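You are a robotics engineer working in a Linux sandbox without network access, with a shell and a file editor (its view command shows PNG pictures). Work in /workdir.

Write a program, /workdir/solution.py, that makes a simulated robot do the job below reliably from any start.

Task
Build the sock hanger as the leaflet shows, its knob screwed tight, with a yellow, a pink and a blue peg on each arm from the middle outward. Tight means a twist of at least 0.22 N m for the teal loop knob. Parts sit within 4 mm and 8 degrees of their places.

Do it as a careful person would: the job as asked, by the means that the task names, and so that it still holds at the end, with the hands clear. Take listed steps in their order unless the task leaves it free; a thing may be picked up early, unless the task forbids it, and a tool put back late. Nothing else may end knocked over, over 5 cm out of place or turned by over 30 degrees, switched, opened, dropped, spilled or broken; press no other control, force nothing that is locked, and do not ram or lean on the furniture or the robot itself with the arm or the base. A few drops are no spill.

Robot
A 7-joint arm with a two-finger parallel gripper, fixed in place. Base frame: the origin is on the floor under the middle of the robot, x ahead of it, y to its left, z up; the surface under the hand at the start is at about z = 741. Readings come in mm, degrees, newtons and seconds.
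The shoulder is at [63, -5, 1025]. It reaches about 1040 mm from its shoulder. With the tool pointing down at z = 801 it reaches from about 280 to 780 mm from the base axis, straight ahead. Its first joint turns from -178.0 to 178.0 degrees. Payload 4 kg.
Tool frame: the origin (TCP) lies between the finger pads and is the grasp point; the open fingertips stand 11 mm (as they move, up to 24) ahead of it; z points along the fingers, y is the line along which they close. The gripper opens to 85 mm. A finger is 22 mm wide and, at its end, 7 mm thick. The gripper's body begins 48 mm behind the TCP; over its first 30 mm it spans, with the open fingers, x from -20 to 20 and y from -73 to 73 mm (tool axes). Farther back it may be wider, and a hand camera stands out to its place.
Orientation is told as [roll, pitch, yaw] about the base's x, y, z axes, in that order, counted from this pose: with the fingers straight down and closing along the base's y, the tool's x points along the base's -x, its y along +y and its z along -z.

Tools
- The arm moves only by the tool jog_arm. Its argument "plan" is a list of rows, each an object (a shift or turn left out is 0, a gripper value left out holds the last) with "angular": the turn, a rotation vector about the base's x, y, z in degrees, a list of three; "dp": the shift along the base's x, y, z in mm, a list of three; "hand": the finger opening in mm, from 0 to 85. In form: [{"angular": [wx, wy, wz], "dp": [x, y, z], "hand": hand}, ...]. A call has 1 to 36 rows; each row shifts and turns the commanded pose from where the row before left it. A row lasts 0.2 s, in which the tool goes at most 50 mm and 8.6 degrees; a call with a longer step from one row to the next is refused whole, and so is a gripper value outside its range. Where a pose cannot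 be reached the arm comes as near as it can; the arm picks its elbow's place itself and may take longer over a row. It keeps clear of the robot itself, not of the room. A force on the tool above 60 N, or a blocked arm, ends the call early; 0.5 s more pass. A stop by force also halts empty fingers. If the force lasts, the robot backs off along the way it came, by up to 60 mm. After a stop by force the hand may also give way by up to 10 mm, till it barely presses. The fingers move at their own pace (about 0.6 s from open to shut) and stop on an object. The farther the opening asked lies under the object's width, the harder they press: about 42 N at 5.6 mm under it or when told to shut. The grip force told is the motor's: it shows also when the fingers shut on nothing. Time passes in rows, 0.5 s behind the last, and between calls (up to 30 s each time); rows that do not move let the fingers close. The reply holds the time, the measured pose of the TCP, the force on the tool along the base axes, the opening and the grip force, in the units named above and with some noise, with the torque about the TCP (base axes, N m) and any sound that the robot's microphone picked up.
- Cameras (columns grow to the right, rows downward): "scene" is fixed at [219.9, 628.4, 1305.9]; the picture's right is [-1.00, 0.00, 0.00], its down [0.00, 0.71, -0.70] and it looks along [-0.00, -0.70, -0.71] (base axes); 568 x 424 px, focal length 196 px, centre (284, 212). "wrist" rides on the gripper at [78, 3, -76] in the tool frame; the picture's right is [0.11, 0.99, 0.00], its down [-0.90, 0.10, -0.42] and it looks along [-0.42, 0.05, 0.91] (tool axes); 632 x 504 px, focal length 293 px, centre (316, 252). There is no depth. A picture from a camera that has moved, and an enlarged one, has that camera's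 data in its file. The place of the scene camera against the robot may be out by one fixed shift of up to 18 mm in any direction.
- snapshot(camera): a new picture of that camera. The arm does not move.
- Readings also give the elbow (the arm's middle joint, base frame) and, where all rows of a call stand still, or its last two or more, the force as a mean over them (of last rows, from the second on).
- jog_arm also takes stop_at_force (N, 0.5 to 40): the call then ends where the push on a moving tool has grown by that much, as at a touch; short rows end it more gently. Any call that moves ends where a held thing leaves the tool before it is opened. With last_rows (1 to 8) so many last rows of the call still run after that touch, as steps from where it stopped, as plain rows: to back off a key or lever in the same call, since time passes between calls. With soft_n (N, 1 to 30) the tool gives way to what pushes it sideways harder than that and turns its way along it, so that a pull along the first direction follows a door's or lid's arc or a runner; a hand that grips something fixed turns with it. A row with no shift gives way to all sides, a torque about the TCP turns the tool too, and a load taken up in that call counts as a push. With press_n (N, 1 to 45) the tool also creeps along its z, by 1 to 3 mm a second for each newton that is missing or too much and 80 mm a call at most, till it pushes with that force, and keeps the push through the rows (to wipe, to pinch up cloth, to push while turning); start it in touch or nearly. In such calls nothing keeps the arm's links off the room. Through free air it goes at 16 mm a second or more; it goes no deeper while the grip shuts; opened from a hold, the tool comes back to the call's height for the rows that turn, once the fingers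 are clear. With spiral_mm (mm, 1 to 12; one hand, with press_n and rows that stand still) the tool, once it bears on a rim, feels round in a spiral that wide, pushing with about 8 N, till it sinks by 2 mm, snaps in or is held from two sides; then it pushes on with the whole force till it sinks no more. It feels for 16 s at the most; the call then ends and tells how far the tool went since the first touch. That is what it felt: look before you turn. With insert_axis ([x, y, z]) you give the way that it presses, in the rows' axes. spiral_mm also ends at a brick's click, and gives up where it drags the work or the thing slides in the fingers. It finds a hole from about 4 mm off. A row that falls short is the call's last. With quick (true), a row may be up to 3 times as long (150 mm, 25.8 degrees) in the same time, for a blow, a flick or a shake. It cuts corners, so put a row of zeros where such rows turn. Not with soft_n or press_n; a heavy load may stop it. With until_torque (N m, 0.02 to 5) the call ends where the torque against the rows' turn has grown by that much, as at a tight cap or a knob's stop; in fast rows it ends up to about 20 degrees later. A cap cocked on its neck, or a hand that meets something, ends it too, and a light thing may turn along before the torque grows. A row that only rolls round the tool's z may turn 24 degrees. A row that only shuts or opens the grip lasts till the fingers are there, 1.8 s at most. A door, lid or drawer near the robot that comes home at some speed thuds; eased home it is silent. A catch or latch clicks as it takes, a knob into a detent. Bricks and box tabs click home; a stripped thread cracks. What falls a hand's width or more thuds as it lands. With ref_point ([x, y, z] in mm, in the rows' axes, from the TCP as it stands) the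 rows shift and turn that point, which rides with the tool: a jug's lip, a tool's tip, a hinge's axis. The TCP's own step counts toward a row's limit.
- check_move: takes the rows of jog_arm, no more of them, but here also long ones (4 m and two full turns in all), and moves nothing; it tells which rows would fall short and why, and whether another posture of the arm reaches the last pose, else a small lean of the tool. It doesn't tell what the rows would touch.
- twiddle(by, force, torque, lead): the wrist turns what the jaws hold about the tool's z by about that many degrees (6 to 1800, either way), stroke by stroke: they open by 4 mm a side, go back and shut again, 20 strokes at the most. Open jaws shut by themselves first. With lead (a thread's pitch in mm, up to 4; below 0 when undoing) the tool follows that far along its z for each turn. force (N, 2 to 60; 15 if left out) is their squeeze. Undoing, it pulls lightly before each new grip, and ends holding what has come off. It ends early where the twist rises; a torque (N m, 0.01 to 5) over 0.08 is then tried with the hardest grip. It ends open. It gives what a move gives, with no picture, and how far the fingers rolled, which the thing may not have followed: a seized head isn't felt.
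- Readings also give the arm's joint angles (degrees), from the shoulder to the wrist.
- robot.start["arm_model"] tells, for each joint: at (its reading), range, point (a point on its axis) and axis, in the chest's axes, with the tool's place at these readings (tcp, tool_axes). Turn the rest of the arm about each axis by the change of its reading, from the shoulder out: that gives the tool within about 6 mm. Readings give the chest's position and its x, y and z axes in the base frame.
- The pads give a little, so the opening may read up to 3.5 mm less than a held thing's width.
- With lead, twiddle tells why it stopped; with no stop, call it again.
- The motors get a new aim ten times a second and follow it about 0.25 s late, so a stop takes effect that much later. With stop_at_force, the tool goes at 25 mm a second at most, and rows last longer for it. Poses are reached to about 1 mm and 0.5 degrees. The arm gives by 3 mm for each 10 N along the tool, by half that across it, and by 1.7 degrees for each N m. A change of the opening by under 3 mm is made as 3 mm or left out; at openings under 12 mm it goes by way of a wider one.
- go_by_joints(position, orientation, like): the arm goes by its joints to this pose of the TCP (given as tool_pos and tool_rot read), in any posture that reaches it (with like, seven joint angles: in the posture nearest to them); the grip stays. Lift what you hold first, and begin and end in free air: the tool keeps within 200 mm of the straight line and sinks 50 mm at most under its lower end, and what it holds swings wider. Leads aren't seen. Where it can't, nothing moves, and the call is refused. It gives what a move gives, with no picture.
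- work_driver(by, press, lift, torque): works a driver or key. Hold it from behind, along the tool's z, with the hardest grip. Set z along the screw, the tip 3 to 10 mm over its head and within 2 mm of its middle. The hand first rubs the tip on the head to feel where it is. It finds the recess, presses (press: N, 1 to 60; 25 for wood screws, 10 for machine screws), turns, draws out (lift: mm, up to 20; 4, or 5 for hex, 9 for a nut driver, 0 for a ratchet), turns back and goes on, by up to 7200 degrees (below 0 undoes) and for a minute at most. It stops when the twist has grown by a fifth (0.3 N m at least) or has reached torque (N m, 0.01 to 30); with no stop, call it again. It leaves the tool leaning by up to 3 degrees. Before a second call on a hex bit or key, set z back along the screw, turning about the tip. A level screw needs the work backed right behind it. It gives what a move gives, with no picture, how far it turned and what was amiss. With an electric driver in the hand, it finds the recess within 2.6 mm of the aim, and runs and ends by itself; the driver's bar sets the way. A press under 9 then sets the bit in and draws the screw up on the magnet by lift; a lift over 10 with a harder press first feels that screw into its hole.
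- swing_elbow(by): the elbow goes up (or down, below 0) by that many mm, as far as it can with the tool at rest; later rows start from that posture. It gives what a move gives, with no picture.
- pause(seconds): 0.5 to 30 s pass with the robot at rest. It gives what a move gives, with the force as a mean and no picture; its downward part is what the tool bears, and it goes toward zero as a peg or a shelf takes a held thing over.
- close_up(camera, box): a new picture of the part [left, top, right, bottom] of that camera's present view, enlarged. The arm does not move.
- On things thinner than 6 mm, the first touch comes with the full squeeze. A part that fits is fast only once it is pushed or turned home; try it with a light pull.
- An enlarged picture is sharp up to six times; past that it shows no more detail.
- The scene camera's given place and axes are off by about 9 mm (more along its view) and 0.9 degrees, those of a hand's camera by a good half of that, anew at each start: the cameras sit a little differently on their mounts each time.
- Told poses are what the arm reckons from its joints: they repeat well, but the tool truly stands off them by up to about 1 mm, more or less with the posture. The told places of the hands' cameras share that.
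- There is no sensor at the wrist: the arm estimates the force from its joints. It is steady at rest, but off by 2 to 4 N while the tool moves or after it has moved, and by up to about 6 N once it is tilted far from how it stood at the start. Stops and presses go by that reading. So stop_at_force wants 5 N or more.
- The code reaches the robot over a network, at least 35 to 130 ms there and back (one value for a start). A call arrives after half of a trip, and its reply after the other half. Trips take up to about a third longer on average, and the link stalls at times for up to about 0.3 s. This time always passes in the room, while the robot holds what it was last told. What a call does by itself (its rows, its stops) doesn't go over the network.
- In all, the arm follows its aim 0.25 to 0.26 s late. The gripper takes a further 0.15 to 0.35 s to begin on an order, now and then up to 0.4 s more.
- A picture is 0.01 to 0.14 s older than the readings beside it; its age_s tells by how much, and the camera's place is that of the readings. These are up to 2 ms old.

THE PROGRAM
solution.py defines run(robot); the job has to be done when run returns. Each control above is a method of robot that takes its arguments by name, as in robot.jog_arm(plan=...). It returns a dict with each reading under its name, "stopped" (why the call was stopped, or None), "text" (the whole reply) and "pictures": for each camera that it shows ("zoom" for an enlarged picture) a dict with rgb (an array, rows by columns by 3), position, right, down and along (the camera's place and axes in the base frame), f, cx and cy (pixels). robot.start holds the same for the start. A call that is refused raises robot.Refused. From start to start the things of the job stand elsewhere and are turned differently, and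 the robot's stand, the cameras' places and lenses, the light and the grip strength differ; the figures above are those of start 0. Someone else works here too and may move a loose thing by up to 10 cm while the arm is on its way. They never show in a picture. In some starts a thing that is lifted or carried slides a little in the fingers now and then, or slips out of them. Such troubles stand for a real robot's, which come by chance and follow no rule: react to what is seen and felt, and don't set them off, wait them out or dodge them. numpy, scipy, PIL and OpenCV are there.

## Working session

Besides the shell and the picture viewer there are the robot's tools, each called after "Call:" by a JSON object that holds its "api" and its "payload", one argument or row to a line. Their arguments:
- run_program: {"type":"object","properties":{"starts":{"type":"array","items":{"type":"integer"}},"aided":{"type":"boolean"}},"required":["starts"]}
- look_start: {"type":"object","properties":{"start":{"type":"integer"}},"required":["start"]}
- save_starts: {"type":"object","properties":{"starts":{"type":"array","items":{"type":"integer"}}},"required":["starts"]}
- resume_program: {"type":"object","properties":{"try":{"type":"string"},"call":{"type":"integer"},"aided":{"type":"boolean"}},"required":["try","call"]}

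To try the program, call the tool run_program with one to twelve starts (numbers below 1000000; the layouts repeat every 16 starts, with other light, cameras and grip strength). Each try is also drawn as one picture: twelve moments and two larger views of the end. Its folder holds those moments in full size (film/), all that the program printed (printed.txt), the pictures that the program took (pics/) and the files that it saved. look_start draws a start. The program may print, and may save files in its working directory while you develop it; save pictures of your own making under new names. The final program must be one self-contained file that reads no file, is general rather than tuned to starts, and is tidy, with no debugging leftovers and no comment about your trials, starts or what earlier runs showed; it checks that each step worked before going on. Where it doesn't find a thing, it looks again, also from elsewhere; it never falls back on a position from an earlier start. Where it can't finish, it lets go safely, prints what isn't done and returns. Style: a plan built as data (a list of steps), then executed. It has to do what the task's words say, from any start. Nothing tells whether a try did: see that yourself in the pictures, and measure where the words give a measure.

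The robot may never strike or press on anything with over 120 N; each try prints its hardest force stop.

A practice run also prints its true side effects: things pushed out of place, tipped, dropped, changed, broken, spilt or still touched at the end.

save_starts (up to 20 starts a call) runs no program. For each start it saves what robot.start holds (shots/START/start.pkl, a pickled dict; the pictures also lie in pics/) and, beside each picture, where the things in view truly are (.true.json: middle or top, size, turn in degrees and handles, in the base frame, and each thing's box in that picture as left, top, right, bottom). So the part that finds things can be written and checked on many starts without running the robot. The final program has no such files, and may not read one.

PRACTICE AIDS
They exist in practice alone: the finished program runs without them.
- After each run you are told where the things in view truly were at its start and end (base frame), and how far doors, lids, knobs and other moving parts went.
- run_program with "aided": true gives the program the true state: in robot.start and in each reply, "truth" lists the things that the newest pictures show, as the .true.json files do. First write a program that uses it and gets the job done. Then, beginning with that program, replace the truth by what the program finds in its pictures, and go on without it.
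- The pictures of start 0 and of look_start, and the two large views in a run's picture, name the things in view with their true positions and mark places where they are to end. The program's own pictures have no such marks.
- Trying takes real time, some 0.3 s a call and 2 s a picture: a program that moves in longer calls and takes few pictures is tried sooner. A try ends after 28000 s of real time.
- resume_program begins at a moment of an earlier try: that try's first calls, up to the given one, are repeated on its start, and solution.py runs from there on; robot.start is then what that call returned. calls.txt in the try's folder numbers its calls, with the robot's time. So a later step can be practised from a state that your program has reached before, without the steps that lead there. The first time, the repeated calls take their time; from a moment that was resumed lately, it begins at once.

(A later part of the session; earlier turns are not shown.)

View /tmp/m.png

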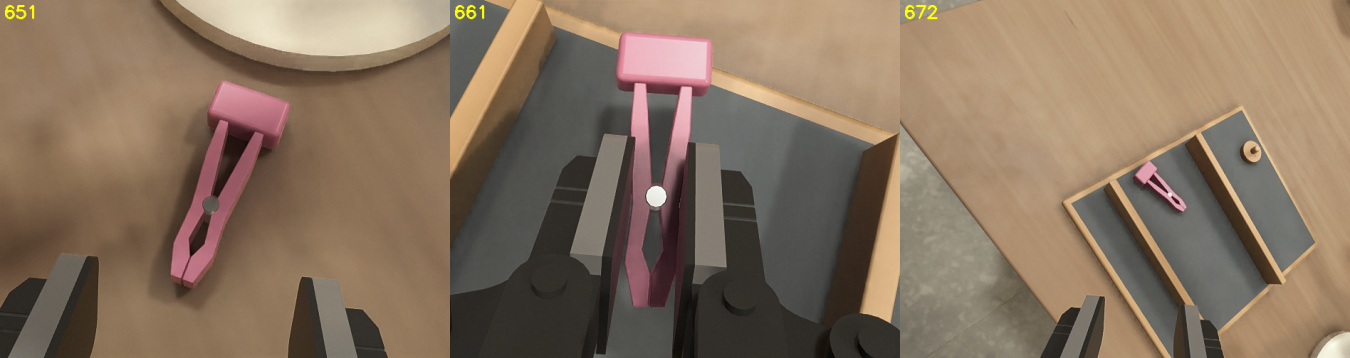

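```bash
cd /workdir && wc -l src/* && cat src/65_planner.py
```

```text
    87 src/00_head.py
   330 src/10_shapes.py
   164 src/15_kinds.py
   250 src/20_vision.py
   115 src/25_search.py
   184 src/30_scene.py
   240 src/40_arm.py
   129 src/50_pilot.py
   191 src/60_scout.py
   183 src/65_planner.py
   239 src/70_handler.py
   342 src/80_builder.py
  2454 total
# ---------------------------------------------------------------- choosing grips

BACK = 55.0


@dataclass(eq=False)
class Goal:
    """The frame in which a part is to be let go, and the one in which it will come to rest."""
    frame: np.ndarray
    settled: np.ndarray = None
    cost: float = 0.0


@dataclass(eq=False)
class Move:
    part: Thing
    grip: Grip
    goal: Goal = None
    cost: float = 0.0


class Planner:
    """Chooses grips that are in reach and clear of the surroundings at both ends of a move."""

    def __init__(self, reach, scene):
        self.reach, self.scene = reach, scene

    def lift_of(self, part):
        return self.scene.scale * SHANK_LENGTH + 8 if self.scene.hangs(part) else 44

    def free_way(self, tool, opening, *but):
        return (all(self.scene.clearance(hand_at(tool @ shift(z=-back), opening), *but) > 0.7 for back in (0, 25, BACK))
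                and self.scene.clearance(self.reach.forearm(tool)) > 5)

    def play(self, part, grip):
        """The widest gap beside each finger with which the hand gets to that grip, or 0."""
        scene, tool = self.scene, part.frame @ grip.frame
        lifts = [shift(z=share * self.lift_of(part)) for share in (0, 0.5, 1)]
        if (any(scene.clearance(hand_at(lift @ tool, grip.width), part) < 0.7 for lift in lifts)
                or any(scene.clearance(part.at(lift @ part.frame), part, *scene.fixtures.values()) < -1.5 for lift in lifts[1:])
                or part.clearance(hand_at(tool, grip.width + 14)) < 1):
            return 0
        return next((play for play in (10, 7, 5, 3.5, 2.5) if self.free_way(tool, grip.width + 3 * play, part)), 0)

    def drop(self, move):
        """How far over its goal the part must be let go for the fingers to stay clear."""
        def free(drop):
            return self.free_way(shift(z=drop) @ move.goal.frame @ grip.frame, grip.width + 12, move.part)

        grip = move.grip.closed
        return next(filter(free, (1, 2.5, 5, 8, 11))) if free(11) else np.inf

    def effort(self, tools):
        """The strain on the arm at each of a stack of frames; infinite where the wrist would meet the table."""
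        strain = np.maximum(self.reach.strain(tools), self.reach.strain(shift(z=60) @ tools))
        body = np.vstack([solid.points for solid in hand_shape(0).extras])
        lowest = tools[:, 2, 3] + (tools[:, 2, :3] @ body.T).min(1)
        return np.where((tools[:, 2, 2] < 0.1) & (lowest > self.scene.table), strain, np.inf)

    def takings(self, part, grips):
        """Costs and grips with which the hand reaches the part from above."""
        tools = part.frame @ np.array([grip.frame for grip in grips])
        return [(grip.cost + effort, grip) for grip, tool, effort in zip(grips, tools, self.effort(tools))
                if tool[2, 2] < -0.4 and effort < np.inf]

    def can_take(self, part):
        kind = self.scene.kinds[part.kind]
        return any(self.play(part, grip) for _, grip in self.takings(part, kind.grips + kind.holds))

    def puttings(self, part, grip, goals, cost=0.0):
        """Costs and moves that bring the part, so gripped, to goals within reach."""
        costs = cost + self.effort(np.reshape([goal.frame for goal in goals], (-1, 4, 4)) @ grip.closed.frame)
        moves = (Move(part, grip, goal, goal.cost + cost) for goal, cost in zip(goals, costs) if cost < np.inf)
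        return [(move.cost, move) for move in moves]

    def choose(self, parts, goals, holds=(), onward=lambda goal: 0):
        """The easiest move of one of the parts to one of the goals, counting what comes after it, or None."""
        @functools.cache
        def squeeze(part, grip):
            play = self.play(part, grip)
            return (10 - play) / 6 if play else np.inf

        options = [option for part in parts for cost, grip in self.takings(part, [*self.scene.kinds[part.kind].grips, *holds])
                   for option in self.puttings(part, grip, goals, cost)]
        return cheapest(options, lambda move: squeeze(move.part, move.grip), lambda move: onward(move.goal),
                        lambda move: self.drop(move) / 10)

    def redirect(self, move, goals):
        """The move with the same grip to the easiest of the goals, or None."""
        return cheapest(self.puttings(move.part, move.grip, goals), lambda other: self.drop(other) / 10)

    def flat_spots(self):
        """Points on the tray's floor, and the handiest ones on the table between the fixtures."""
        scene, spots = self.scene, []
        taken = np.vstack([carry(thing.frame, thing.shape.wire)[::3, :2] for thing in scene.things()])
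        grid = np.array(list(itertools.product(*map(np.arange, taken.min(0), taken.max(0), (20, 20)))))
        room = np.minimum(cdist(grid, taken).min(1), 30 + scene.inland(grid))
        stretch = np.abs(np.linalg.norm(grid - self.reach.shoulder[:2], axis=1) - 550)
        for number in np.argsort(stretch / 4 - room):
            if room[number] > 55 and all(np.linalg.norm(grid[number] - spot[:2]) > 70 for spot in spots):
                spots.append(np.r_[grid[number], scene.table])
        bays = ((WALL_NEAR + WALL_FAR) / 2, (WALL_FAR + MAT_LENGTH / 2) / 2)
        return spots[:5] + list(carry(scene.fixtures["tray"].frame, [(x, y, 0) for x in bays for y in (-60, 0, 60)]))

    def resting_places(self, part):
        """Goals on the tray and on the table where the part has room to lie."""
        def laid(lie, bridging):
            shape = Shape("teal", part.shape.solids[:1]) if bridging else part.shape
            return shift(*-carry(lie, shape.middle)[:2], 0.5 - carry(lie, shape.points)[:, 2].min()) @ lie

        def fits(frame):
            return tray.clearance(part.at(frame)) > 0.3 and scene.clearance(part.at(shift(z=8) @ frame), part, tray) > 8

        scene, kind, tray, goals = self.scene, self.scene.kinds[part.kind], self.scene.fixtures["tray"], []
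        flats = [shift(*spot) @ turn(z=bearing(tray.frame[:3, 0]) + yaw) for spot in self.flat_spots() for yaw in range(0, 360, 30)]
        bridges = [tray.frame @ shift(*scene.scale * np.array([(WALL_NEAR + WALL_FAR) / 2, y, WALL_HEIGHT]))
                   @ turn(z=way + skew) @ shift(-7) for y in (-60, -20, 20, 60) for way in (0, 180) for skew in (0, -20, 20)]
        for lie in kind.lies:
            spin = min((turn(z=spin) for spin in kind.spins), key=lambda spin: round(angle((lie.released @ spin)[2, :3], part.frame[2, :3]) / 9))
            released, settled = (laid(way @ spin, lie.bridging) for way in (lie.released, lie.settled))
            goals += [Goal(base @ released, base @ settled, lie.cost) for base in (bridges if lie.bridging else flats)
                      if fits(base @ released) and (not lie.bridging or fits(base @ settled))]
        return goals

    def stops(self, part):
        """All goals at which the part can be left: its resting places, and for a peg the rack's vacant hooks."""
        scene, rack = self.scene, self.scene.fixtures["rack"]
        return self.resting_places(part) + [Goal(hook @ turn(z=spin), hook) for hook in scene.hooks(rack) for spin in (0, 180)
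                                            if part.kind in PEGS and scene.clearance(part.at(hook), part, rack) > 3]

    def without(self, *parts):
        """A planner for the scene as it will be once these loose parts are gone."""
        scene = copy.copy(self.scene)
        scene.loose, scene.hanger = [part for part in scene.loose if part not in parts], dict(scene.hanger)
        return Planner(self.reach, scene)

    def stopover(self, part, goals, later=None):
        """The first move of the shortest chain that brings the part to one of the goals, or None.

        The moves after the first are made in the scene of the planner later.
        """
        @functools.cache
        def onward(stop, stops_left):
            if stops_left:
                better = [other for other in stops if other.cost < max(stop.cost, 4)]
                move = later.choose([part.at(stop.settled)], better, safe, lambda other: onward(other, stops_left - 1))
            else:
                move = later.choose([part.at(stop.settled)], goals)
            return np.inf if move is None else 0 if stops_left else move.cost / 2

        later, stops, holds = (later or self).without(part), self.stops(part), self.scene.kinds[part.kind].holds
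        safe = [hold for hold in holds if hold.cost < CHANCY]
        moves = (self.choose([part], stops, first, functools.partial(onward, stops_left=count))
                 for first, count in ((safe, 0), (safe, 1), (holds, 0), (holds, 1), (holds, 2)))
        return next(filter(None, moves), None)

    def carrying(self, handle, site):
        """The grip on that part of the hanger by which it can be carried to the site, or None."""
        def room(share):
            frame = shift(*share * (site - here)[:3, 3]) @ here @ turn(z=share * turn_between(here, site)[2])
            return min(other.clearance(thing) for thing in scene.hanger_at(frame) for other in others)

        scene, here = self.scene, self.scene.stand.frame
        others = scene.things(*scene.hanger.values(), *scene.on_foot())
        if min(map(room, np.linspace(0.2, 1, 5))) < min(8, room(0) - 0.5):
            return None
        options = [(cost + self.reach.strain(site @ inverse(here) @ handle.frame @ grip.frame), grip)
                   for cost, grip in self.takings(handle, scene.kinds[handle.kind].grips) if grip.frame[2, 2] < -0.9]
        return cheapest(options, lambda grip: 0 if self.free_way(handle.frame @ grip.frame, 85, handle) else np.inf)

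    def sidestep(self, handle, parts, goals):
        """A site near by for the hanger, with which one of the parts can be brought to its goal, or None."""
        scene, here = self.scene, self.scene.stand.frame
        for offset, yaw in itertools.product([np.zeros(3), *circle(45, 0, 8), *circle(90, 0, 12)], (0, -20, 20, -40, 40)):
            site = shift(*offset) @ here @ turn(z=yaw)
            if scene.inland(site[:3, 3]) > 45 and self.carrying(handle, site):
                way, later = site @ inverse(here), self.without(*scene.on_foot())
                later.scene.hanger = dict(zip(scene.hanger, scene.hanger_at(site)))
                aims = [Goal(way @ goal.frame) for goal in goals]
                freed = filter(later.can_take, (part.at(way @ part.frame) if part in scene.on_foot() else part for part in parts))
                if any(later.choose([part], aims) or later.stopover(part, aims) for part in freed):
                    return site
        return None
```

```bash
cd /workdir && cat src/70_handler.py
```

```text
# ---------------------------------------------------------------- taking and putting

FIRM = 15.0


class Handler:
    """Picks parts up and puts them down."""

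    def __init__(self, scout):
        self.scout, self.pilot, self.arm, self.scene = scout, scout.pilot, scout.arm, scout.scene
        self.planner = Planner(self.arm.reach, self.scene)
        self.move = None

    def reach_for(self, part, grip, slack, play=10):
        """Brings the open fingers round a part, after a last look at it."""
        arm, scene = self.arm, self.scene
        near = arm.reach.drawn_in(part.frame @ grip.frame @ shift(z=-BACK))
        self.pilot.rise()
        arm.grip(grip.width + 2 * play)
        self.pilot.hover(near)
        if self.scout.check_hanger(glance=True):
            raise Trouble("the stand has been moved")
        self.pilot.travel(near)
        views = [arm.look(part.points, 20)]
        seen = scene.locate(part, views, slack, circle(5, 0, 6))
        note("  seen", inverse(part.frame) @ seen.frame, seen.quality)  #D
        if seen.quality < 0.5 or scene.righted(seen, views, part) is not seen:
            if part in scene.loose:
                scene.loose.remove(part)
            raise Trouble(f"the {part.kind} does not lie as expected")
        part.frame = seen.frame
        tool = part.frame @ grip.frame
        arm.slide(tool @ shift(z=-32))
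        if not all(arm.creep(tool @ shift(z=-left)) for left in (18, 4, 0)) and gap(arm.frame, tool)[0] > 3:
            self.back_off()
            raise Trouble(f"the fingers met something on their way to the {part.kind}")

    def take(self, move):
        """Grips the part and lifts it; a peg is first turned square, so that it does not bind in the rack."""
        arm, scene, part, grip = self.arm, self.scene, move.part, move.grip
        note("take", part.kind, part.frame, "grip", grip.frame, grip.width, grip.cost, self.planner.play(part, grip))  #D
        self.reach_for(part, grip, HANGING if scene.hangs(part) else RESTING, self.planner.play(part, grip))
        arm.grip(0)
        note("  shut", arm.opening, inverse(part.frame @ grip.frame) @ arm.frame, arm.force)  #D
        scene.loose.remove(part)
        if not grip.closed.width - 4 < arm.opening < grip.width + 4:
            grip.cost += 2
            self.let_go(max(arm.opening, grip.width))
            raise Trouble(f"the fingers did not get the {part.kind}")
        self.move = Move(part, grip.closed, move.goal)
        arm.held = part.at(inverse(grip.square.frame) if grip.square else inverse(arm.frame) @ part.frame)
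        arm.held.frame[1, 3] = inverse(grip.closed.frame)[1, 3]
        if scene.hangs(part):
            skew = wrap(2 * yaw_between(scene.fixtures["rack"].frame, part.frame) + 180) / 2
            arm.slide(arm.frame @ arm.held.frame @ turn(z=-skew) @ inverse(arm.held.frame))
        arm.slide(shift(z=self.planner.lift_of(part)) @ arm.frame, 10)

    def view_held(self, points=np.zeros((0, 3))):
        """Measures how the part sits in the fingers, in a picture that also shows the points."""
        def slipped(tilt=0, sag=0, spin=0):
            guess = held.at(shift(z=-sag) @ pads @ turn(y=tilt) @ inverse(pads) @ held.frame @ turn(z=spin))
            return fit(guess, [view], (3, 0.7, 0.7, 1.5, 0.1 if blind else 6, 0.5), 3, self.scene.things(), view.tool)

        arm = self.arm
        view = arm.look(np.vstack([arm.load(arm.frame)[0].points, points]))
        held = view.blockers.pop()
        blind = held.kind in PEGS and end_on(inverse(arm.held.frame))
        pads = view.tool @ shift(z=fingertip(arm.opening) - 7)
        searches = [(0.85, 0.05, [0], [0], range(0, 180, 15) if held.kind == "knob" else [0]),
                    (0.85, 0.1, [0], [2, 4, 6, 9], [0]),
                    (0.75, 0.2, [0] if blind else [-7, 7, -15, 15], [0, 3, 7], [0]),
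                    (0.45, 0.2, range(-90, 91, 10), [0], [0])]
        seen = slipped()
        for enough, lead, *ways in searches:
            if seen.quality < enough:
                other = best(itertools.starmap(slipped, itertools.product(*ways)))
                seen = other if other.quality > seen.quality + lead else seen
        note("  held", inverse(held.frame) @ seen.frame, seen.quality, arm.opening, "blind" * bool(blind))  #D
        arm.held = held.at(inverse(view.tool) @ (seen if seen.quality > 0.4 else held).frame, seen.quality)
        view.blockers += arm.load(view.tool)
        return view

    def line_up(self, host, seat):
        """Measures the held part and its host in one picture; false if that shows the host to be gone."""
        scene, view = self.scene, self.view_held(carry(host.frame @ seat, circle(40, 0)))
        if self.arm.held.quality <= 0.4:
            raise Trouble(f"the {self.arm.held.kind} sits askew in the fingers")
        if host.kind == "rack":
            return True
        seen = scene.fit_hanger(host.frame, [view]) if host is scene.stand else scene.refit(host, [view], MOUNTED)
        note("  host", inverse(host.frame) @ seen.frame, seen.quality)  #D
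        if seen.quality > 0.6 and host is scene.stand:
            scene.move_hanger(seen.frame)
        elif seen.quality > 0.6:
            host.frame = seen.frame
        return seen.quality > 0.35 or view.shows(carry(host.frame @ seat, circle(20, 0))).mean() < 0.15

    def aim(self, goals):
        """The easiest way on to one of the goals, with the part as it now sits in the fingers."""
        grip = Grip(inverse(self.arm.held.frame), self.move.grip.width, 0)
        move = self.planner.redirect(Move(self.move.part, grip), goals) or self.planner.redirect(self.move, goals)
        if not move:
            raise Trouble(f"the {self.arm.held.kind} cannot be set down with this grip")
        return move

    def enter(self, rim, radius):
        """Lowers the part by 6 mm from where it meets the rim, feeling round if it is held up."""
        arm = self.arm
        if not arm.creep(shift(z=1) @ rim):
            return False
        for step, sunk in ((4.5, 3.5), (2.5, 6)):
            arm.slide(shift(z=-step) @ arm.frame, 2)
            for share in (0.6, 1):
                if (arm.frame - rim)[2, 3] + sunk > 1.6:
                    note("  stir", sunk, (arm.frame - rim)[:3, 3], arm.force)  #D
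                    arm.stir(share * radius)
            note("  entered", sunk, (arm.frame - rim)[:3, 3], arm.force)  #D
            if (arm.frame - rim)[2, 3] + sunk > 2.5:
                return False
        return True

    def insert(self, host, seats, depth):
        """Lowers the held part by depth into the handiest of the host's seats and lets go; gives it as it sits."""
        def seat():
            planned = inverse(host.frame) @ move.goal.frame @ move.grip.frame @ arm.held.frame
            return min(seats, key=lambda seat: gap(seat, planned)[1])

        def tool(height):
            return shift(z=height) @ host.frame @ seat() @ inverse(arm.held.frame)

        def sunk():
            free = arm.force
            arm.creep(shift(z=(tool(drop) - arm.frame)[2, 3]) @ arm.frame, FIRM if snug else 7)
            if not snug:
                self.view_held()
            elif not arm.press(tool(-5)[2, 3], free):
                return False
            off = inverse(host.frame @ seat()) @ arm.frame @ arm.held.frame
            note("  down", drop, off, arm.force - free)  #D
            return np.hypot(*off[:2, 3]) < 4 and angle(off[:3, 2], UP) < 10 and off[2, 3] < max(drop + 3.5, depth - 12)

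        arm, snug = self.arm, self.arm.held.kind in PEGS
        for radius, wary in ((2, True), (3, True), (4, False), (4, False)):
            moved = True
            while moved:
                move = self.aim([Goal(host.frame @ seat) for seat in seats])
                drop = self.planner.drop(move)
                self.pilot.hover(tool(depth + 16))
                moved = self.scout.check_hanger(glance=host.kind == "rack")
            self.pilot.travel(tool(depth + 16))
            if (all((self.line_up(host, seat()) or not wary) and arm.creep(tool(depth + height)) for height in (7, 3))
                    and self.enter(tool(depth), radius) and sunk()):
                part = move.part.at(host.frame @ seat())
                self.let_go(move.grip.width)
                return part
            arm.slide(shift(z=(tool(depth + 16) - arm.frame)[2, 3]) @ arm.frame, 10)
        raise Trouble(f"the {arm.held.kind} does not go in")

    def push_home(self, part, home):
        """Presses a part that stands proud down with the shut fingers."""
        def blocked(push):
            return 0 if all(self.planner.free_way(frame @ push.frame, 0, part) for frame in (part.frame, home)) else np.inf

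        arm = self.arm
        push = cheapest(self.planner.takings(part.at(home), self.scene.kinds[part.kind].pushes), blocked)
        if not push:
            raise Trouble(f"the hand has no room over the {part.kind}")
        proud = (part.frame - home)[2, 3]
        tool = shift(z=proud) @ home @ push.frame
        note("push home", part.kind, proud)  #D
        self.pilot.rise()
        arm.grip(0)
        self.pilot.hover(shift(z=20) @ tool)
        if not self.scout.check_hanger():
            self.pilot.travel(shift(z=20) @ tool)
            free = arm.force
            arm.creep(shift(z=min(3 - proud, 0)) @ tool, FIRM)
            arm.press(tool[2, 3] - proud - 2.5, free)
            arm.slide(shift(z=20) @ tool, 15)
            part.frame = home

    def swivel(self, part, degrees):
        """Turns an arm within the play of its socket, by closing the fingers where its outer end should be."""
        def blocked(grip):
            return 0 if self.planner.free_way(part.frame @ grip.frame, grip.width + 30, part) else np.inf

        scale = self.scene.scale
        between_pegs = grips(shift(scale * (SLOT_FIRST + 1.5 * SLOT_PITCH)), scale * BAR_WIDTH, BOTH_WAYS)
        grip = cheapest(self.planner.takings(part, between_pegs), blocked)
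        note("swivel", degrees, grip and grip.frame)  #D
        if grip:
            self.reach_for(part, grip, MOUNTED)
            self.arm.slide(part.frame @ turn(z=degrees) @ grip.frame, 3)
            self.arm.grip(grip.width - 1)
            note("  swivelled", self.arm.opening - grip.width, self.arm.force)  #D
            self.let_go(grip.width + 10)

    def set_down(self, goals):
        """Leaves the held part at the handiest of the resting places."""
        arm, scene, move = self.arm, self.scene, self.aim(goals)
        part, rack = move.part.at(move.goal.settled), scene.fixtures["rack"]
        note("set down", move.goal.frame)  #D
        if scene.hangs(part):
            self.insert(rack, [inverse(rack.frame) @ move.goal.frame], scene.scale * SHANK_LENGTH)
        else:
            self.pilot.travel(shift(z=25) @ move.goal.frame @ move.grip.frame)
            self.view_held()
            arm.creep(shift(z=part.at(move.goal.frame).bottom - arm.load(arm.frame)[0].bottom + self.planner.drop(move)) @ arm.frame)
            self.let_go(move.grip.width)
        scene.loose.append(part)

    def unload(self):
        """Lays down what the fingers still hold."""
        if self.arm.held:
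            self.set_down(self.planner.stops(self.move.part))

    def carry_hanger(self, handle, site):
        """Lifts the hanger a little by one of its parts and sets it down at the site."""
        arm, scene, grip = self.arm, self.scene, self.planner.carrying(handle, site)
        if not grip:
            raise Trouble("the hanger cannot be carried")
        note("carry hanger", inverse(scene.stand.frame) @ site)  #D
        self.reach_for(handle, grip, STANDING)
        arm.grip(0)
        start = arm.frame
        if abs(arm.opening - grip.width) < 4:
            lifted = shift(z=15) @ start
            if not arm.slide(lifted, 3) and not arm.slide(site @ inverse(scene.stand.frame) @ lifted, 8):
                scene.move_hanger(site)
            arm.creep(shift(z=(start - arm.frame)[2, 3] - 2) @ arm.frame)
        self.let_go(grip.width)

    def back_off(self):
        self.arm.slide(self.arm.reach.drawn_in(self.arm.frame @ shift(z=-BACK)), 15)

    def let_go(self, width):
        self.arm.held = None
        self.arm.grip(width + 10)
        self.back_off()
```

```bash
cd /workdir && cat src/15_kinds.py
```

```text
# ---------------------------------------------------------------- the kit

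PEGS = ("yellow peg", "pink peg", "blue peg")
BOTH_WAYS = (0, -12, 12, -24, 24, -35, 35, -45, 45)
FEW_WAYS = (0, -24, 24, -45, 45)
STEEP = (35, 45, 53)
ALL_ROUND = tuple(range(0, 360, 15))
CHANCY = 12.0


@dataclass(eq=False)
class Grip:
    """The tool's frame in a part's frame; a part that is met askew turns into a square grip as the fingers close."""
    frame: np.ndarray
    width: float
    cost: float
    square: "Grip" = None

    @property
    def closed(self):
        return self.square or self


def grips(floor, width, tilts, cost=0.0):
    """Grips from above that close along the y of the frame floor, reach down to its origin and lean about that y."""
    found = []
    for tilt, flip in itertools.product(tilts, (0, 180)):
        corner = 11 * np.sin(np.radians(tilt))
        frame = floor @ shift(corner, 0, abs(corner)) @ turn(y=-tilt) @ turn(z=flip) @ DOWN @ shift(z=-fingertip(width))
        found.append(Grip(frame, width, cost + (tilt / 45) ** 2))
    return found


def askew(squares, pivot, breadth, skews):
    """The grips turned both ways about the z of the frame pivot, on a part whose faces at the pads are that broad."""
    return [Grip(pivot @ turn(z=way) @ inverse(pivot) @ grip.frame,
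                 grip.width * np.cos(np.radians(skew)) + breadth * np.sin(np.radians(skew)),
                 grip.cost + skew / 10 + CHANCY * (skew > 25), grip)
            for grip in squares for skew in skews for way in (-skew, skew)]


def end_on(grip):
    """Whether, with the tool at this frame of a peg, the camera looks along the shank."""
    return angle(carry(grip, ROUGH_CAMERA), UP) < 25


@dataclass
class Lie:
    """How a part is turned as it is let go and once it has settled; an arm may bridge the tray's walls."""
    released: np.ndarray
    settled: np.ndarray
    cost: float = 0.0
    bridging: bool = False


@dataclass
class Kind:
    """A sort of thing.

    Each rest is a way it may be found lying, with the height of its middle over the table;
    twins are poses that look much the same, and spins the turns about its z that change nothing.
    Grips are firm enough for mounting it, holds only for laying it down anew in one of its lies.
    Pushes are ways for the shut fingers to bear on its top.
    """
    shape: Shape
    rests: list
    yaw_step: int
    twins: list = field(default_factory=list)
    spins: tuple = (0,)
    grips: list = field(default_factory=list)
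    holds: list = field(default_factory=list)
    lies: list = field(default_factory=list)
    pushes: list = field(default_factory=list)


def pushes_on(height):
    return [push for spin in (0, 90) for push in grips(turn(z=spin) @ shift(z=height), 0, BOTH_WAYS)]


def stand_kind(scale):
    return Kind(stand_shape(scale), [], 90, grips=[
        grip for spin in (45, 135) for grip in grips(turn(z=spin) @ shift(z=-16), 2 * scale * HUB_RADIUS, (0, -12, 12))])


def arm_kind(scale):
    width, height = scale * BAR_WIDTH, scale * BAR_HEIGHT
    firm, holds = grips(shift(14, 0, 1.5), width, (0, -12, 12, -24, 24)), []
    faces = [(shift(z=-3), width, 0)] + [(shift(z=height / 2) @ turn(x=side) @ shift(z=-6), height, 1) for side in (-90, 90)]
    undersides = [(shift(z=height - spare) @ turn(x=180), width, cost) for spare, cost in ((1.5, 0), (4.5, 2))]
    for x, (floor, across, cost) in itertools.product((32, 45, 60, 80, 105), faces):
        firm += grips(shift(x) @ floor, across, BOTH_WAYS, cost + x / 60)
    edges = [(floor @ shift(z=9), across, 2) for floor, across, _ in faces[1:]]
    for x, (floor, across, cost) in itertools.product((35, 65, 105), faces + undersides + edges):
        squares = grips(shift(x) @ floor, across, (0, -20, 20, -40, 40), cost + x / 60)
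        cants = (10, 18) if across == width else (15, 25, 35) if cost > 1 else (45, 55)
        holds += squares + askew(squares, shift(z=height / 2) @ turn(y=90), width + height - across, cants)
    for grip in firm:
        camera_faces_away_from_hub = grip.frame[0, 0] > 0
        grip.cost += 3 * camera_faces_away_from_hub
    from_below = [shift(z=z) @ turn(x=180) for z in (-3, -10)]
    from_aside = [shift(z=z) @ turn(x=side) @ shift(z=-9) for z in (-10, -17) for side in (-90, 90)]
    for floor in from_below + from_aside:
        holds += grips(floor @ turn(z=90), scale * TENON_LENGTH, (*BOTH_WAYS, -53, 53), 1)
    for floor in from_below:
        holds += grips(floor, scale * TENON_WIDTH, (*BOTH_WAYS, -53, 53), 3)
    slope = turn(y=np.degrees(np.arctan(TENON_DEPTH / BAR_END)))
    lies = ([Lie(turn(x=roll), turn(), abs(roll) / 15, True) for roll in (0, -25, 25, -40, 40, -55, 55)]
            + [Lie(lie, lie, cost) for lie, cost in ((slope, 0.5), (turn(x=-90), 5), (turn(x=90), 5), (turn(x=180), 12))])
    bar = shift(scale * BAR_MIDDLE, 0, height / 2)
    return Kind(arm_shape(scale), [(turn(), 30), (turn(y=12), 10), (turn(x=90), 18), (turn(x=-90), 18), (turn(x=180), 22)],
                5, [bar @ turn(*axis) @ inverse(bar) for axis in 180 * np.eye(3)], (0,), firm, holds, lies, pushes_on(height))


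def cover_kind(scale):
    firm = [grip for spin in ALL_ROUND for z, cost in ((-2, 0), (1.5, 1.5))
            for grip in grips(turn(z=spin) @ shift(z=z), 2 * scale * COVER_RADIUS, (0, 12, 24, 30, 40, *STEEP), cost)]
    return Kind(cover_shape(scale), [(turn(), 21), (turn(), 8)], 180, [], ALL_ROUND, firm, [], [Lie(turn(), turn())])


def knob_kind(scale):
    width, length = 2 * scale * KNOB_RADIUS, scale * (LOOP_HEIGHT + LOOP_RADIUS + LOOP_WIRE)
    lying, firm, holds = turn(y=90), [], []
    for spin in ALL_ROUND:
        firm += grips(turn(z=spin) @ shift(z=4), width, (0, 12, 24))
        for z, cost in ((2, 0), (6, 0.5)):
            firm += grips(turn(z=spin) @ shift(-5, 0, z), width, STEEP, cost)
        holds += grips(turn(z=spin) @ shift(-5, 0, 10), width, (*STEEP, 62), 2)
        for past, z, cost in ((10, 10, 0), (4, 10, 1.5), (4, 16, 2)):
            holds += grips(turn(z=spin) @ shift(past, 0, z) @ inverse(lying), width, BOTH_WAYS, cost)
        floor = turn(z=spin) @ shift(10, 0, 10) @ inverse(lying)
        holds += askew(grips(floor, width, FEW_WAYS, CHANCY), floor, scale * KNOB_HEIGHT + 12, (20,))
        for past, aside in ((9, 0), (4, 0), (4, -6), (4, 6)):
            holds += grips(turn(z=spin) @ shift(past, aside, length / 2) @ inverse(lying) @ turn(z=90), length, (0,), 2 + abs(aside) / 6)
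    return Kind(knob_shape(scale), [(turn(), 28)] + [(lying @ turn(z=a), 22) for a in (0, 60, 120)], 15,
                [turn(z=a) for a in (36, 72, 108, 144)], ALL_ROUND, firm, holds, [Lie(turn(), turn()), Lie(lying, lying, 2)])


def peg_kind(scale, colour):
    thickness, width, length = scale * HEAD_THICKNESS, scale * HEAD_WIDTH, scale * (HEAD_HEIGHT + SHANK_LENGTH)
    lying = turn(y=90)
    firm = grips(turn(z=90) @ shift(z=2.5), thickness, BOTH_WAYS) + grips(shift(z=2.5), width, BOTH_WAYS, 1)
    for spin in (0, 180):
        firm += grips(turn(z=spin + 90) @ shift(-8, 0, 0), thickness, STEEP, 2)
        firm += grips(turn(z=spin) @ shift(-12, 0, -7.5), width, (35, 45), 2)
        for side, across, down in ((0, width, 4), (90, thickness, 6)):
            firm += grips(turn(z=spin + side) @ shift(down, 0, HEAD_HEIGHT / 2) @ inverse(lying), across, (*BOTH_WAYS, -53, 53), 4)
    for grip in firm:
        grip.cost += end_on(grip.frame) * (7 if grip.width == width else 1.5)
    holds = grips(shift(z=-scale * WAIST_DEPTH - 6) @ turn(y=180), scale * JAW_WIDTH, (*BOTH_WAYS, -53, 53), 5)
    for floor in (turn(z=spin) @ shift(4) @ inverse(lying) for spin in (0, 180)):
        waist, ends = shift(z=-scale * WAIST_DEPTH) @ floor, shift(z=scale * HEAD_HEIGHT - length / 2) @ floor @ turn(z=90)
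        holds += grips(waist, scale * JAW_WIDTH, BOTH_WAYS, 5) + grips(ends, length, (*BOTH_WAYS, -6, 6), 6)
        holds += askew(grips(waist, scale * JAW_WIDTH, FEW_WAYS, 7), waist, 36, (15, 30, 45))
        holds += askew(grips(ends, length, FEW_WAYS, CHANCY), ends, 38, (12,))
    lies = [Lie(lie, lie, 3) for way in (-1, 1) for lie in (turn(y=90 * way), turn(x=82 * way))]
    return Kind(peg_shape(scale, colour), [(lying, 10), (turn(), 36), (turn(y=180), 36)], 10, [turn(z=90)], (0, 180),
                firm, holds, lies, pushes_on(scale * HEAD_HEIGHT))


def kinds_of(scale):
    return {"tray": Kind(tray_shape(scale), [(turn(), MAT_HEIGHT)], 4, [turn(z=180)]),
            "rack": Kind(rack_shape(scale), [(turn(), MAT_HEIGHT)], 4),
            "stand": stand_kind(scale), "arm": arm_kind(scale), "cover": cover_kind(scale), "knob": knob_kind(scale),
            **{name: peg_kind(scale, name.split()[0]) for name in PEGS}}
```

```bash
cd /workdir && cat src/30_scene.py src/25_search.py
```

```text
# ---------------------------------------------------------------- what is where

# How far, along and about the base axes, a thing may lie off its expected pose.
ANYHOW = (6, 6, 10, 8, 8, 8)
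ON_TABLE = (8, 8, 1, 0.2, 0.2, 4)
RESTING = (5, 5, 0.7, 2.5, 2.5, 5)
HANGING = (4, 4, 0.02, 0.02, 0.02, 10)
STANDING = (5, 5, 0.02, 0.01, 0.01, 3)
MOUNTED = (3, 3, 0.4, 0.2, 0.2, 2)

ON_HEAD = rectangle(3, 12, HEAD_HEIGHT - 2)


class Scene:
    """The table's height, the fixtures, the loose parts and the hanger as far as it is built."""

    def __init__(self):
        self.table = ROUGH_TABLE
        self.scale = 1.0
        self.kinds = {}
        self.fixtures = {}
        self.loose = []
        self.hanger = {}

    @property
    def stand(self):
        return self.hanger["stand"]

    def things(self, *but):
        return [thing for thing in (*self.fixtures.values(), *self.loose, *self.hanger.values()) if thing not in but]

    def hangs(self, part):
        """Whether the part is a peg in the rack."""
        above = part.frame[2, 3] - self.table - self.scale * (MAT_HEIGHT + RAIL_HEIGHT)
        return part.kind in PEGS and part.frame[2, 2] > 0.9 and above > -4

    def clearance(self, moving, *but):
        return min([moving.bottom - self.table, ROOMY] + [thing.clearance(moving) for thing in self.things(*but)])

    def refit(self, thing, views, slack, reach=4.0, offset=(0, 0, 0)):
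        """The thing as the views show it, with a quality that also counts its colour."""
        others = self.things(thing)
        seen = fit(thing.at(shift(*offset) @ thing.frame), views, slack, reach, others)
        return seen.at(seen.frame, seen.quality * min(1, 1.15 * fill(seen, views, others)))

    def locate(self, thing, views, slack, offsets):
        """Refits the thing, and if that leaves doubt, also from the offsets."""
        seen = self.refit(thing, views, slack)
        if seen.quality < 0.8 and len(offsets):
            other = best(self.refit(thing, views, slack, offset=offset) for offset in offsets)
            return other if other.quality > seen.quality + 0.08 else seen
        return seen

    def righted(self, part, views, *but):
        """The part, or the arm rolled over if the views show its tenon's edges on the other side."""
        def shown(arm):
            bar, tenon = arm.shape.solids
            tenon = Thing("tenon", Shape("any", [tenon], extras=[bar]), arm.frame)
            return sum(np.sum(find_edges(tenon, view, 0.8, self.things(*but)).weights - 0.65) for view in views)

        if part.kind != "arm":
            return part
        note("  righted", shown(part) - shown(part.at(part.frame @ self.kinds["arm"].twins[0])))  #D
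        return max(part, part.at(part.frame @ self.kinds["arm"].twins[0], part.quality), key=shown)

    def rested(self, part):
        """The part's frame, raised by the little that would leave it sunk into the table or the tray."""
        supports = [self.fixtures["tray"].clearance(part)] if "tray" in self.fixtures else []
        sunk = -min(0, part.bottom - self.table, *supports)
        return shift(z=sunk if sunk < 4 else 0) @ part.frame

    def inland(self, points):
        """How far the points lie within the part of the table that the fixtures and the stand span."""
        feet = np.vstack([carry(thing.frame, thing.shape.wire) for thing in (*self.fixtures.values(), self.hanger["foot"])])
        edges = ConvexHull(feet[feet[:, 2] < self.table + 15, :2]).equations
        return -(points[..., :2] @ edges[:, :2].T + edges[:, 2]).max(-1)

    def on_foot(self):
        return [part for part in self.loose if np.linalg.norm((part.middle - self.stand.middle)[:2]) < self.scale * FOOT_RADIUS]

    def hanger_at(self, frame):
        return [thing.at(frame @ inverse(self.stand.frame) @ thing.frame) for thing in self.hanger.values()]

    def fit_hanger(self, frame, views):
        stand, *riders = self.hanger_at(frame)
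        return fit(stand, views, STANDING, 5, self.things(*self.hanger.values()), riders=riders)

    def move_hanger(self, frame):
        for thing, moved in zip(self.hanger.values(), self.hanger_at(frame)):
            thing.frame = moved.frame

    def find_hanger(self, views):
        """The stand, wherever near its last place the views show it with what it carries."""
        stand, frames = self.stand, []
        bars = Shape("teal", [Solid(carry(inverse(stand.frame) @ thing.frame, thing.shape.solids[0].points))
                              for thing in self.hanger.values() if thing.kind == "arm"])
        rests = [stand.frame @ turn(z=yaw) for yaw in range(0, 360, 4)]
        for view in views:
            chart = Chart(view, stand.frame[:3, 3], 320, 2.5)
            frames += spot_hub(chart, stand.shape, stand.frame[2, 3], 2)
            if bars.solids:
                frames += [frame for _, frame in chart.spot(bars, rests, likeness(chart.rgb, bars), 3)]
        found = best(self.fit_hanger(frame, views) for frame in frames + [stand.frame])
        twins = [self.fit_hanger(found.frame @ turn(z=yaw), views) for yaw in (0, 90, 180, 270)]
        return max(twins, key=lambda twin: twin.quality - gap(twin.frame, stand.frame)[1] / 1500)

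    def spots(self, name, views, middle, half):
        """Guesses at things of a kind on the table, the rack or the hanger near a point, the likeliest first."""
        kind, spots = self.kinds[name], []
        floors = self.table + self.scale * np.array([0, RAIL_HEIGHT + MAT_HEIGHT, HUB_HEIGHT + BAR_HEIGHT])
        floor = floors[np.argmin(np.abs(floors + 20 - middle[2]))]
        for view in views:
            chart = Chart(view, (*middle[:2], floor + 20), half, half / 120, self.things())
            like = likeness(chart.rgb, kind.shape, rare=True)
            for (lie, height), first in itertools.product(kind.rests, (0, 180)):
                rests = [shift(z=floor + height) @ turn(z=yaw) @ lie @ shift(*-kind.shape.middle)
                         for yaw in range(first, first + 180, kind.yaw_step)]
                spots += chart.spot(kind.shape, rests, like, 5)
        return [Thing(name, kind.shape, frame, score) for score, frame in sorted(spots, key=lambda spot: -spot[0])]

    def settled(self, guess, views, *but):
        """The guess at a loose part, refitted; it loses in quality as far as it sinks into the table or other things."""
        others = self.things(*but)
        thing = fit(fit(guess, views, ANYHOW, 5, others), views, ANYHOW, 3, others)
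        core = carry(thing.frame, thing.shape.core)
        sunk = np.any([core[:, 2] < self.table - 2] + [other.contains(core + 2 * UP) for other in others], 0).mean()
        return thing.at(thing.frame, thing.quality * min(1, 1.15 * fill(thing, views, others)) * max(0, 1 - 1.5 * sunk))

    def polished(self, thing, views, *but):
        """Fits a doubtful part anew from poses round about, for as long as that helps."""
        while 0.3 < thing.quality < 0.85:
            other = best(self.settled(thing.at(thing.frame @ jolt), views, *but) for jolt in thing.shape.jolts)
            if other.quality < thing.quality + 0.04:
                break
            thing = other
        return thing

    def find(self, name, views, middle, half):
        """The things of a kind, not known so far, that the views show near a point; the surest first."""
        def covers(front, thing):
            core = carry(thing.frame, thing.shape.core)
            return np.mean([front.hides(view.eye, core, 2, beyond=9) for view in views]) > 0.45

        tried, found = [], []
        for guess in self.spots(name, views, middle, half):
            if sum(covers(thing, guess) * (1 + 4 * (thing.quality > 0.75)) for thing in tried) < 8:
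                tried.append(self.settled(guess, views))
        for thing in sorted(tried, key=lambda thing: -thing.quality):
            if thing.quality > 0.3 and not any(covers(better, thing) for better in found):
                twins = [self.settled(thing.at(thing.frame @ twin), views) for twin in self.kinds[name].twins]
                found.append(self.righted(self.polished(best([thing] + twins), views), views))
        return sorted(found, key=lambda thing: -thing.quality)

    def mats(self, name, views, middle, half):
        return [fit(guess, views, ON_TABLE, 8, self.things()) for guess in self.spots(name, views, middle, half)]

    def track(self, mat, riders, views):
        """Follows the tray or the rack, and what rides on it, if the views show that it has been nudged."""
        if np.mean([view.shows(mat.points) for view in views]) > 0.5:
            others = self.things(mat, *riders)
            seen = fit(mat, views, ON_TABLE, 8, others)
            if seen.quality < 0.35:
                seen = best(fit(mat.at(mat.frame @ shift(*offset) @ turn(z=yaw)), views, ON_TABLE, 8, others)
                            for offset in circle(14, 0, 6) for yaw in (-7, 0, 7))
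            note("  track", mat.kind, inverse(mat.frame) @ seen.frame, seen.quality)  #D
            if seen.quality > 0.35 and np.abs(seen.points - mat.points).max() > 4:
                for thing in (*riders, mat):
                    thing.frame = seen.frame @ inverse(mat.frame) @ thing.frame

    def hooks(self, rack):
        """The frames in which pegs hang in the rack."""
        return [rack.frame @ shift(*self.scale * np.array([rail * RAIL_PITCH, place * PEG_PITCH, RAIL_HEIGHT])) @ turn(z=90)
                for rail in (-1, 0, 1) for place in (-1.5, -0.5, 0.5, 1.5)]

    def pegs_on(self, rack, views):
        """The pegs that the views show hanging in the rack."""
        pegs, others = [], self.things(*self.loose) + [rack]
        for frame in self.hooks(rack):
            colours = colours_at(carry(frame, ON_HEAD), views, others)
            for name in PEGS:
                shape = self.kinds[name].shape
                if len(colours) and likeness(colours[None], shape).mean() > 0.3:
                    pegs.append(Thing(name, shape, frame))
        return pegs
class Chart:
    """A square of a picture redrawn as if seen from above, true at the level of its middle."""

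    def __init__(self, view, middle, half, grain, others=()):
        self.view, self.middle, self.grain = view, np.asarray(middle, float), grain
        ticks = np.arange(-half, half + grain, grain)
        self.points = self.middle + np.stack(np.broadcast_arrays(ticks[None], ticks[:, None], 0.0), -1)
        self.rgb = view.sample(view.project(self.points), 0.8)
        self.seen = view.shows(self.points.reshape(-1, 3), others).reshape(self.rgb.shape[:2])

    def stencil(self, shape, frame):
        """Weights that reward the shape's silhouette and punish its holes and surround."""
        eye = self.view.eye

        def flatten(points):
            rays = carry(frame, points) - eye
            return (eye + rays * (self.middle[2] - eye[2]) / rays[:, 2:] - self.middle)[:, :2] / self.grain

        band = max(3, int(np.ceil(5 / self.grain)))
        half = int(np.abs(flatten(shape.points)).max()) + band + 2
        body, holes = np.zeros((2, 2 * half + 1, 2 * half + 1), np.uint8)
        slant = unit(eye - self.middle) @ frame[:3, 2]
        layers = [(body, solid.points) for solid in shape.solids]
        layers += [(holes, rim.corners) for rim in shape.rims if rim.hole and rim.facing * slant > 0.6]
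        for layer, points in layers:
            cv2.fillConvexPoly(layer, cv2.convexHull(np.int32(16 * (flatten(points) + half))), 1, shift=4)
        surround = cv2.dilate(body, np.ones((3, 3), np.uint8), iterations=band) & ~body
        body &= ~holes
        share = min(0.5, 3 * holes.sum() / body.sum())
        return np.float32(body / body.sum() - share * holes / max(holes.sum(), 1) - (1 - share) * surround / surround.sum())

    def in_line(self, shape, rest, point):
        """The frame rest, shifted level till the shape's middle is seen at that point of the chart."""
        middle, ray = carry(rest, shape.middle), point - self.view.eye
        return shift(*(self.view.eye + ray * (middle[2] - self.view.eye[2]) / ray[2] - middle)) @ rest

    def spot(self, shape, rests, like, count):
        """Scores and frames, each a shifted one of rests, at which the shape best covers the map like."""
        like = np.float32(np.where(self.seen, like, 0.25))
        stencils = (self.stencil(shape, self.in_line(shape, rest, self.middle)) for rest in rests)
        scores = np.array([cv2.filter2D(like, -1, stencil, borderType=cv2.BORDER_CONSTANT) for stencil in stencils])
        top, which = scores.max(0), scores.argmax(0)
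        peaks = np.argwhere((top >= cv2.dilate(top, np.ones((11, 11), np.uint8))) & (top > 0.25))
        peaks = sorted(map(tuple, peaks), key=lambda cell: -top[cell])[:count]
        return [(top[cell], self.in_line(shape, rests[which[cell]], self.points[cell])) for cell in peaks]


def spot_hub(chart, shape, level, count):
    """Frames at which the chart shows a bright disc with the hub's four dark sockets."""
    top = Shape("white", [Solid(shape.points * (1, 1, 0.01))], shape.rims)
    rests = [shift(z=level) @ turn(z=yaw) for yaw in range(0, 90, 6)]
    return [frame for _, frame in chart.spot(top, rests, chart.rgb.min(2) / 128, count)]


def find_hub(view, middle, half):
    """The best match of the stand's hub near a point, or None."""
    shape, chart = stand_shape(1), Chart(view, middle, half, max(1, half / 130))
    hubs = [Thing("stand", shape, frame) for rise in (-20, -7, 7, 20) for frame in spot_hub(chart, shape, middle[2] + rise, 2)]
    for reach in (6, 3):
        hubs = [fit(hub, [view], (10, 10, 15, 1.5, 1.5, 8), reach) for hub in hubs]
    return best(hubs) if hubs and best(hubs).quality > 0.68 else None


def find_leaflet(views, near):
    """Tries every place behind a point of the table for a pale board with wood round its foot."""
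    def border(inset):
        edge = LEAFLET_WIDTH / 2 - inset
        return ([(0, y, 2 * inset) for y in np.linspace(-195, 195, 10)]
                + [(0, y, z) for y in (-edge, edge) for z in (25, 50, 75, 100)])

    places = near + [(x, y, 0) for x in range(50, 520, 12) for y in range(-360, 360, 12)]
    dullness = [np.clip(rgb.min(2) / (rgb.max(2) + 15), 0.5, 0.8)
                for rgb in (cv2.GaussianBlur(view.rgb, (0, 0), 2) for view in views)]
    found = []
    for yaw in range(-42, 43, 3):
        points = places[:, None] + carry(turn(z=yaw) @ turn(y=LEAFLET_LEAN), border(12) + border(-12))
        scores = 0
        for view, dull in zip(views, dullness):
            values = cv2.remap(dull, np.float32(view.project(points)), None, cv2.INTER_NEAREST, borderValue=np.nan)
            within, without = np.split(values, 2, axis=1)
            scores += np.nansum(np.clip(within - without, -0.08, 0.08), axis=1)
        found.append((scores.max(), shift(*places[scores.argmax()]) @ turn(z=yaw)))
    return best(fit(Thing("leaflet", leaflet_shape(), frame), views, (12, 12, 1, 0.3, 0.3, 3), 12)
                for _, frame in sorted(found, key=lambda entry: -entry[0])[:4])


def calibrate(sightings):
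    """Solves for the camera's true seat, the kit's scale and the hub's pose.

    Each sighting is a view and the hub, of scale 1, as fitted to that view alone.
    """
    def sure_edges(view, hub):
        hub = hub.at(hub.frame @ turn(z=90 * round(turn_between(hub.frame, first)[2] / 90)))
        edges = find_edges(hub, view, 0.6)
        pixel = np.linalg.norm(view.eye - hub.middle) / view.focus
        edges.weights *= (np.abs(edges.misses(inverse(view.frame) @ hub.frame)) < 1.2 * pixel) / pixel
        return edges

    def model(x):
        return nudge(x[:6]), shift(*x[6:9]) @ turn(z=x[9]), x[10]

    def misses(x):
        fix, hub, scale = model(x)
        sways = x[11:].reshape(-1, 3)
        terms = [x[:3] / 6, x[3:6] / 0.7, sways.ravel() / 0.3]
        for (view, _), edges, sway in zip(sightings, seen, sways):
            sized = inverse(view.told @ fix) @ shift(*sway) @ hub @ np.diag([scale, scale, scale, 1])
            terms.append(edges.weights * edges.misses(sized))
        return np.concatenate(terms)

    first = sightings[0][1].frame
    seen = [sure_edges(*sighting) for sighting in sightings]
    x = np.r_[np.zeros(6), first[:3, 3], bearing(first[:3, 0]), 1, np.zeros(3 * len(sightings))]
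    x = least_squares(misses, x).x
    return *model(x), np.abs(x[11:]).max()
```

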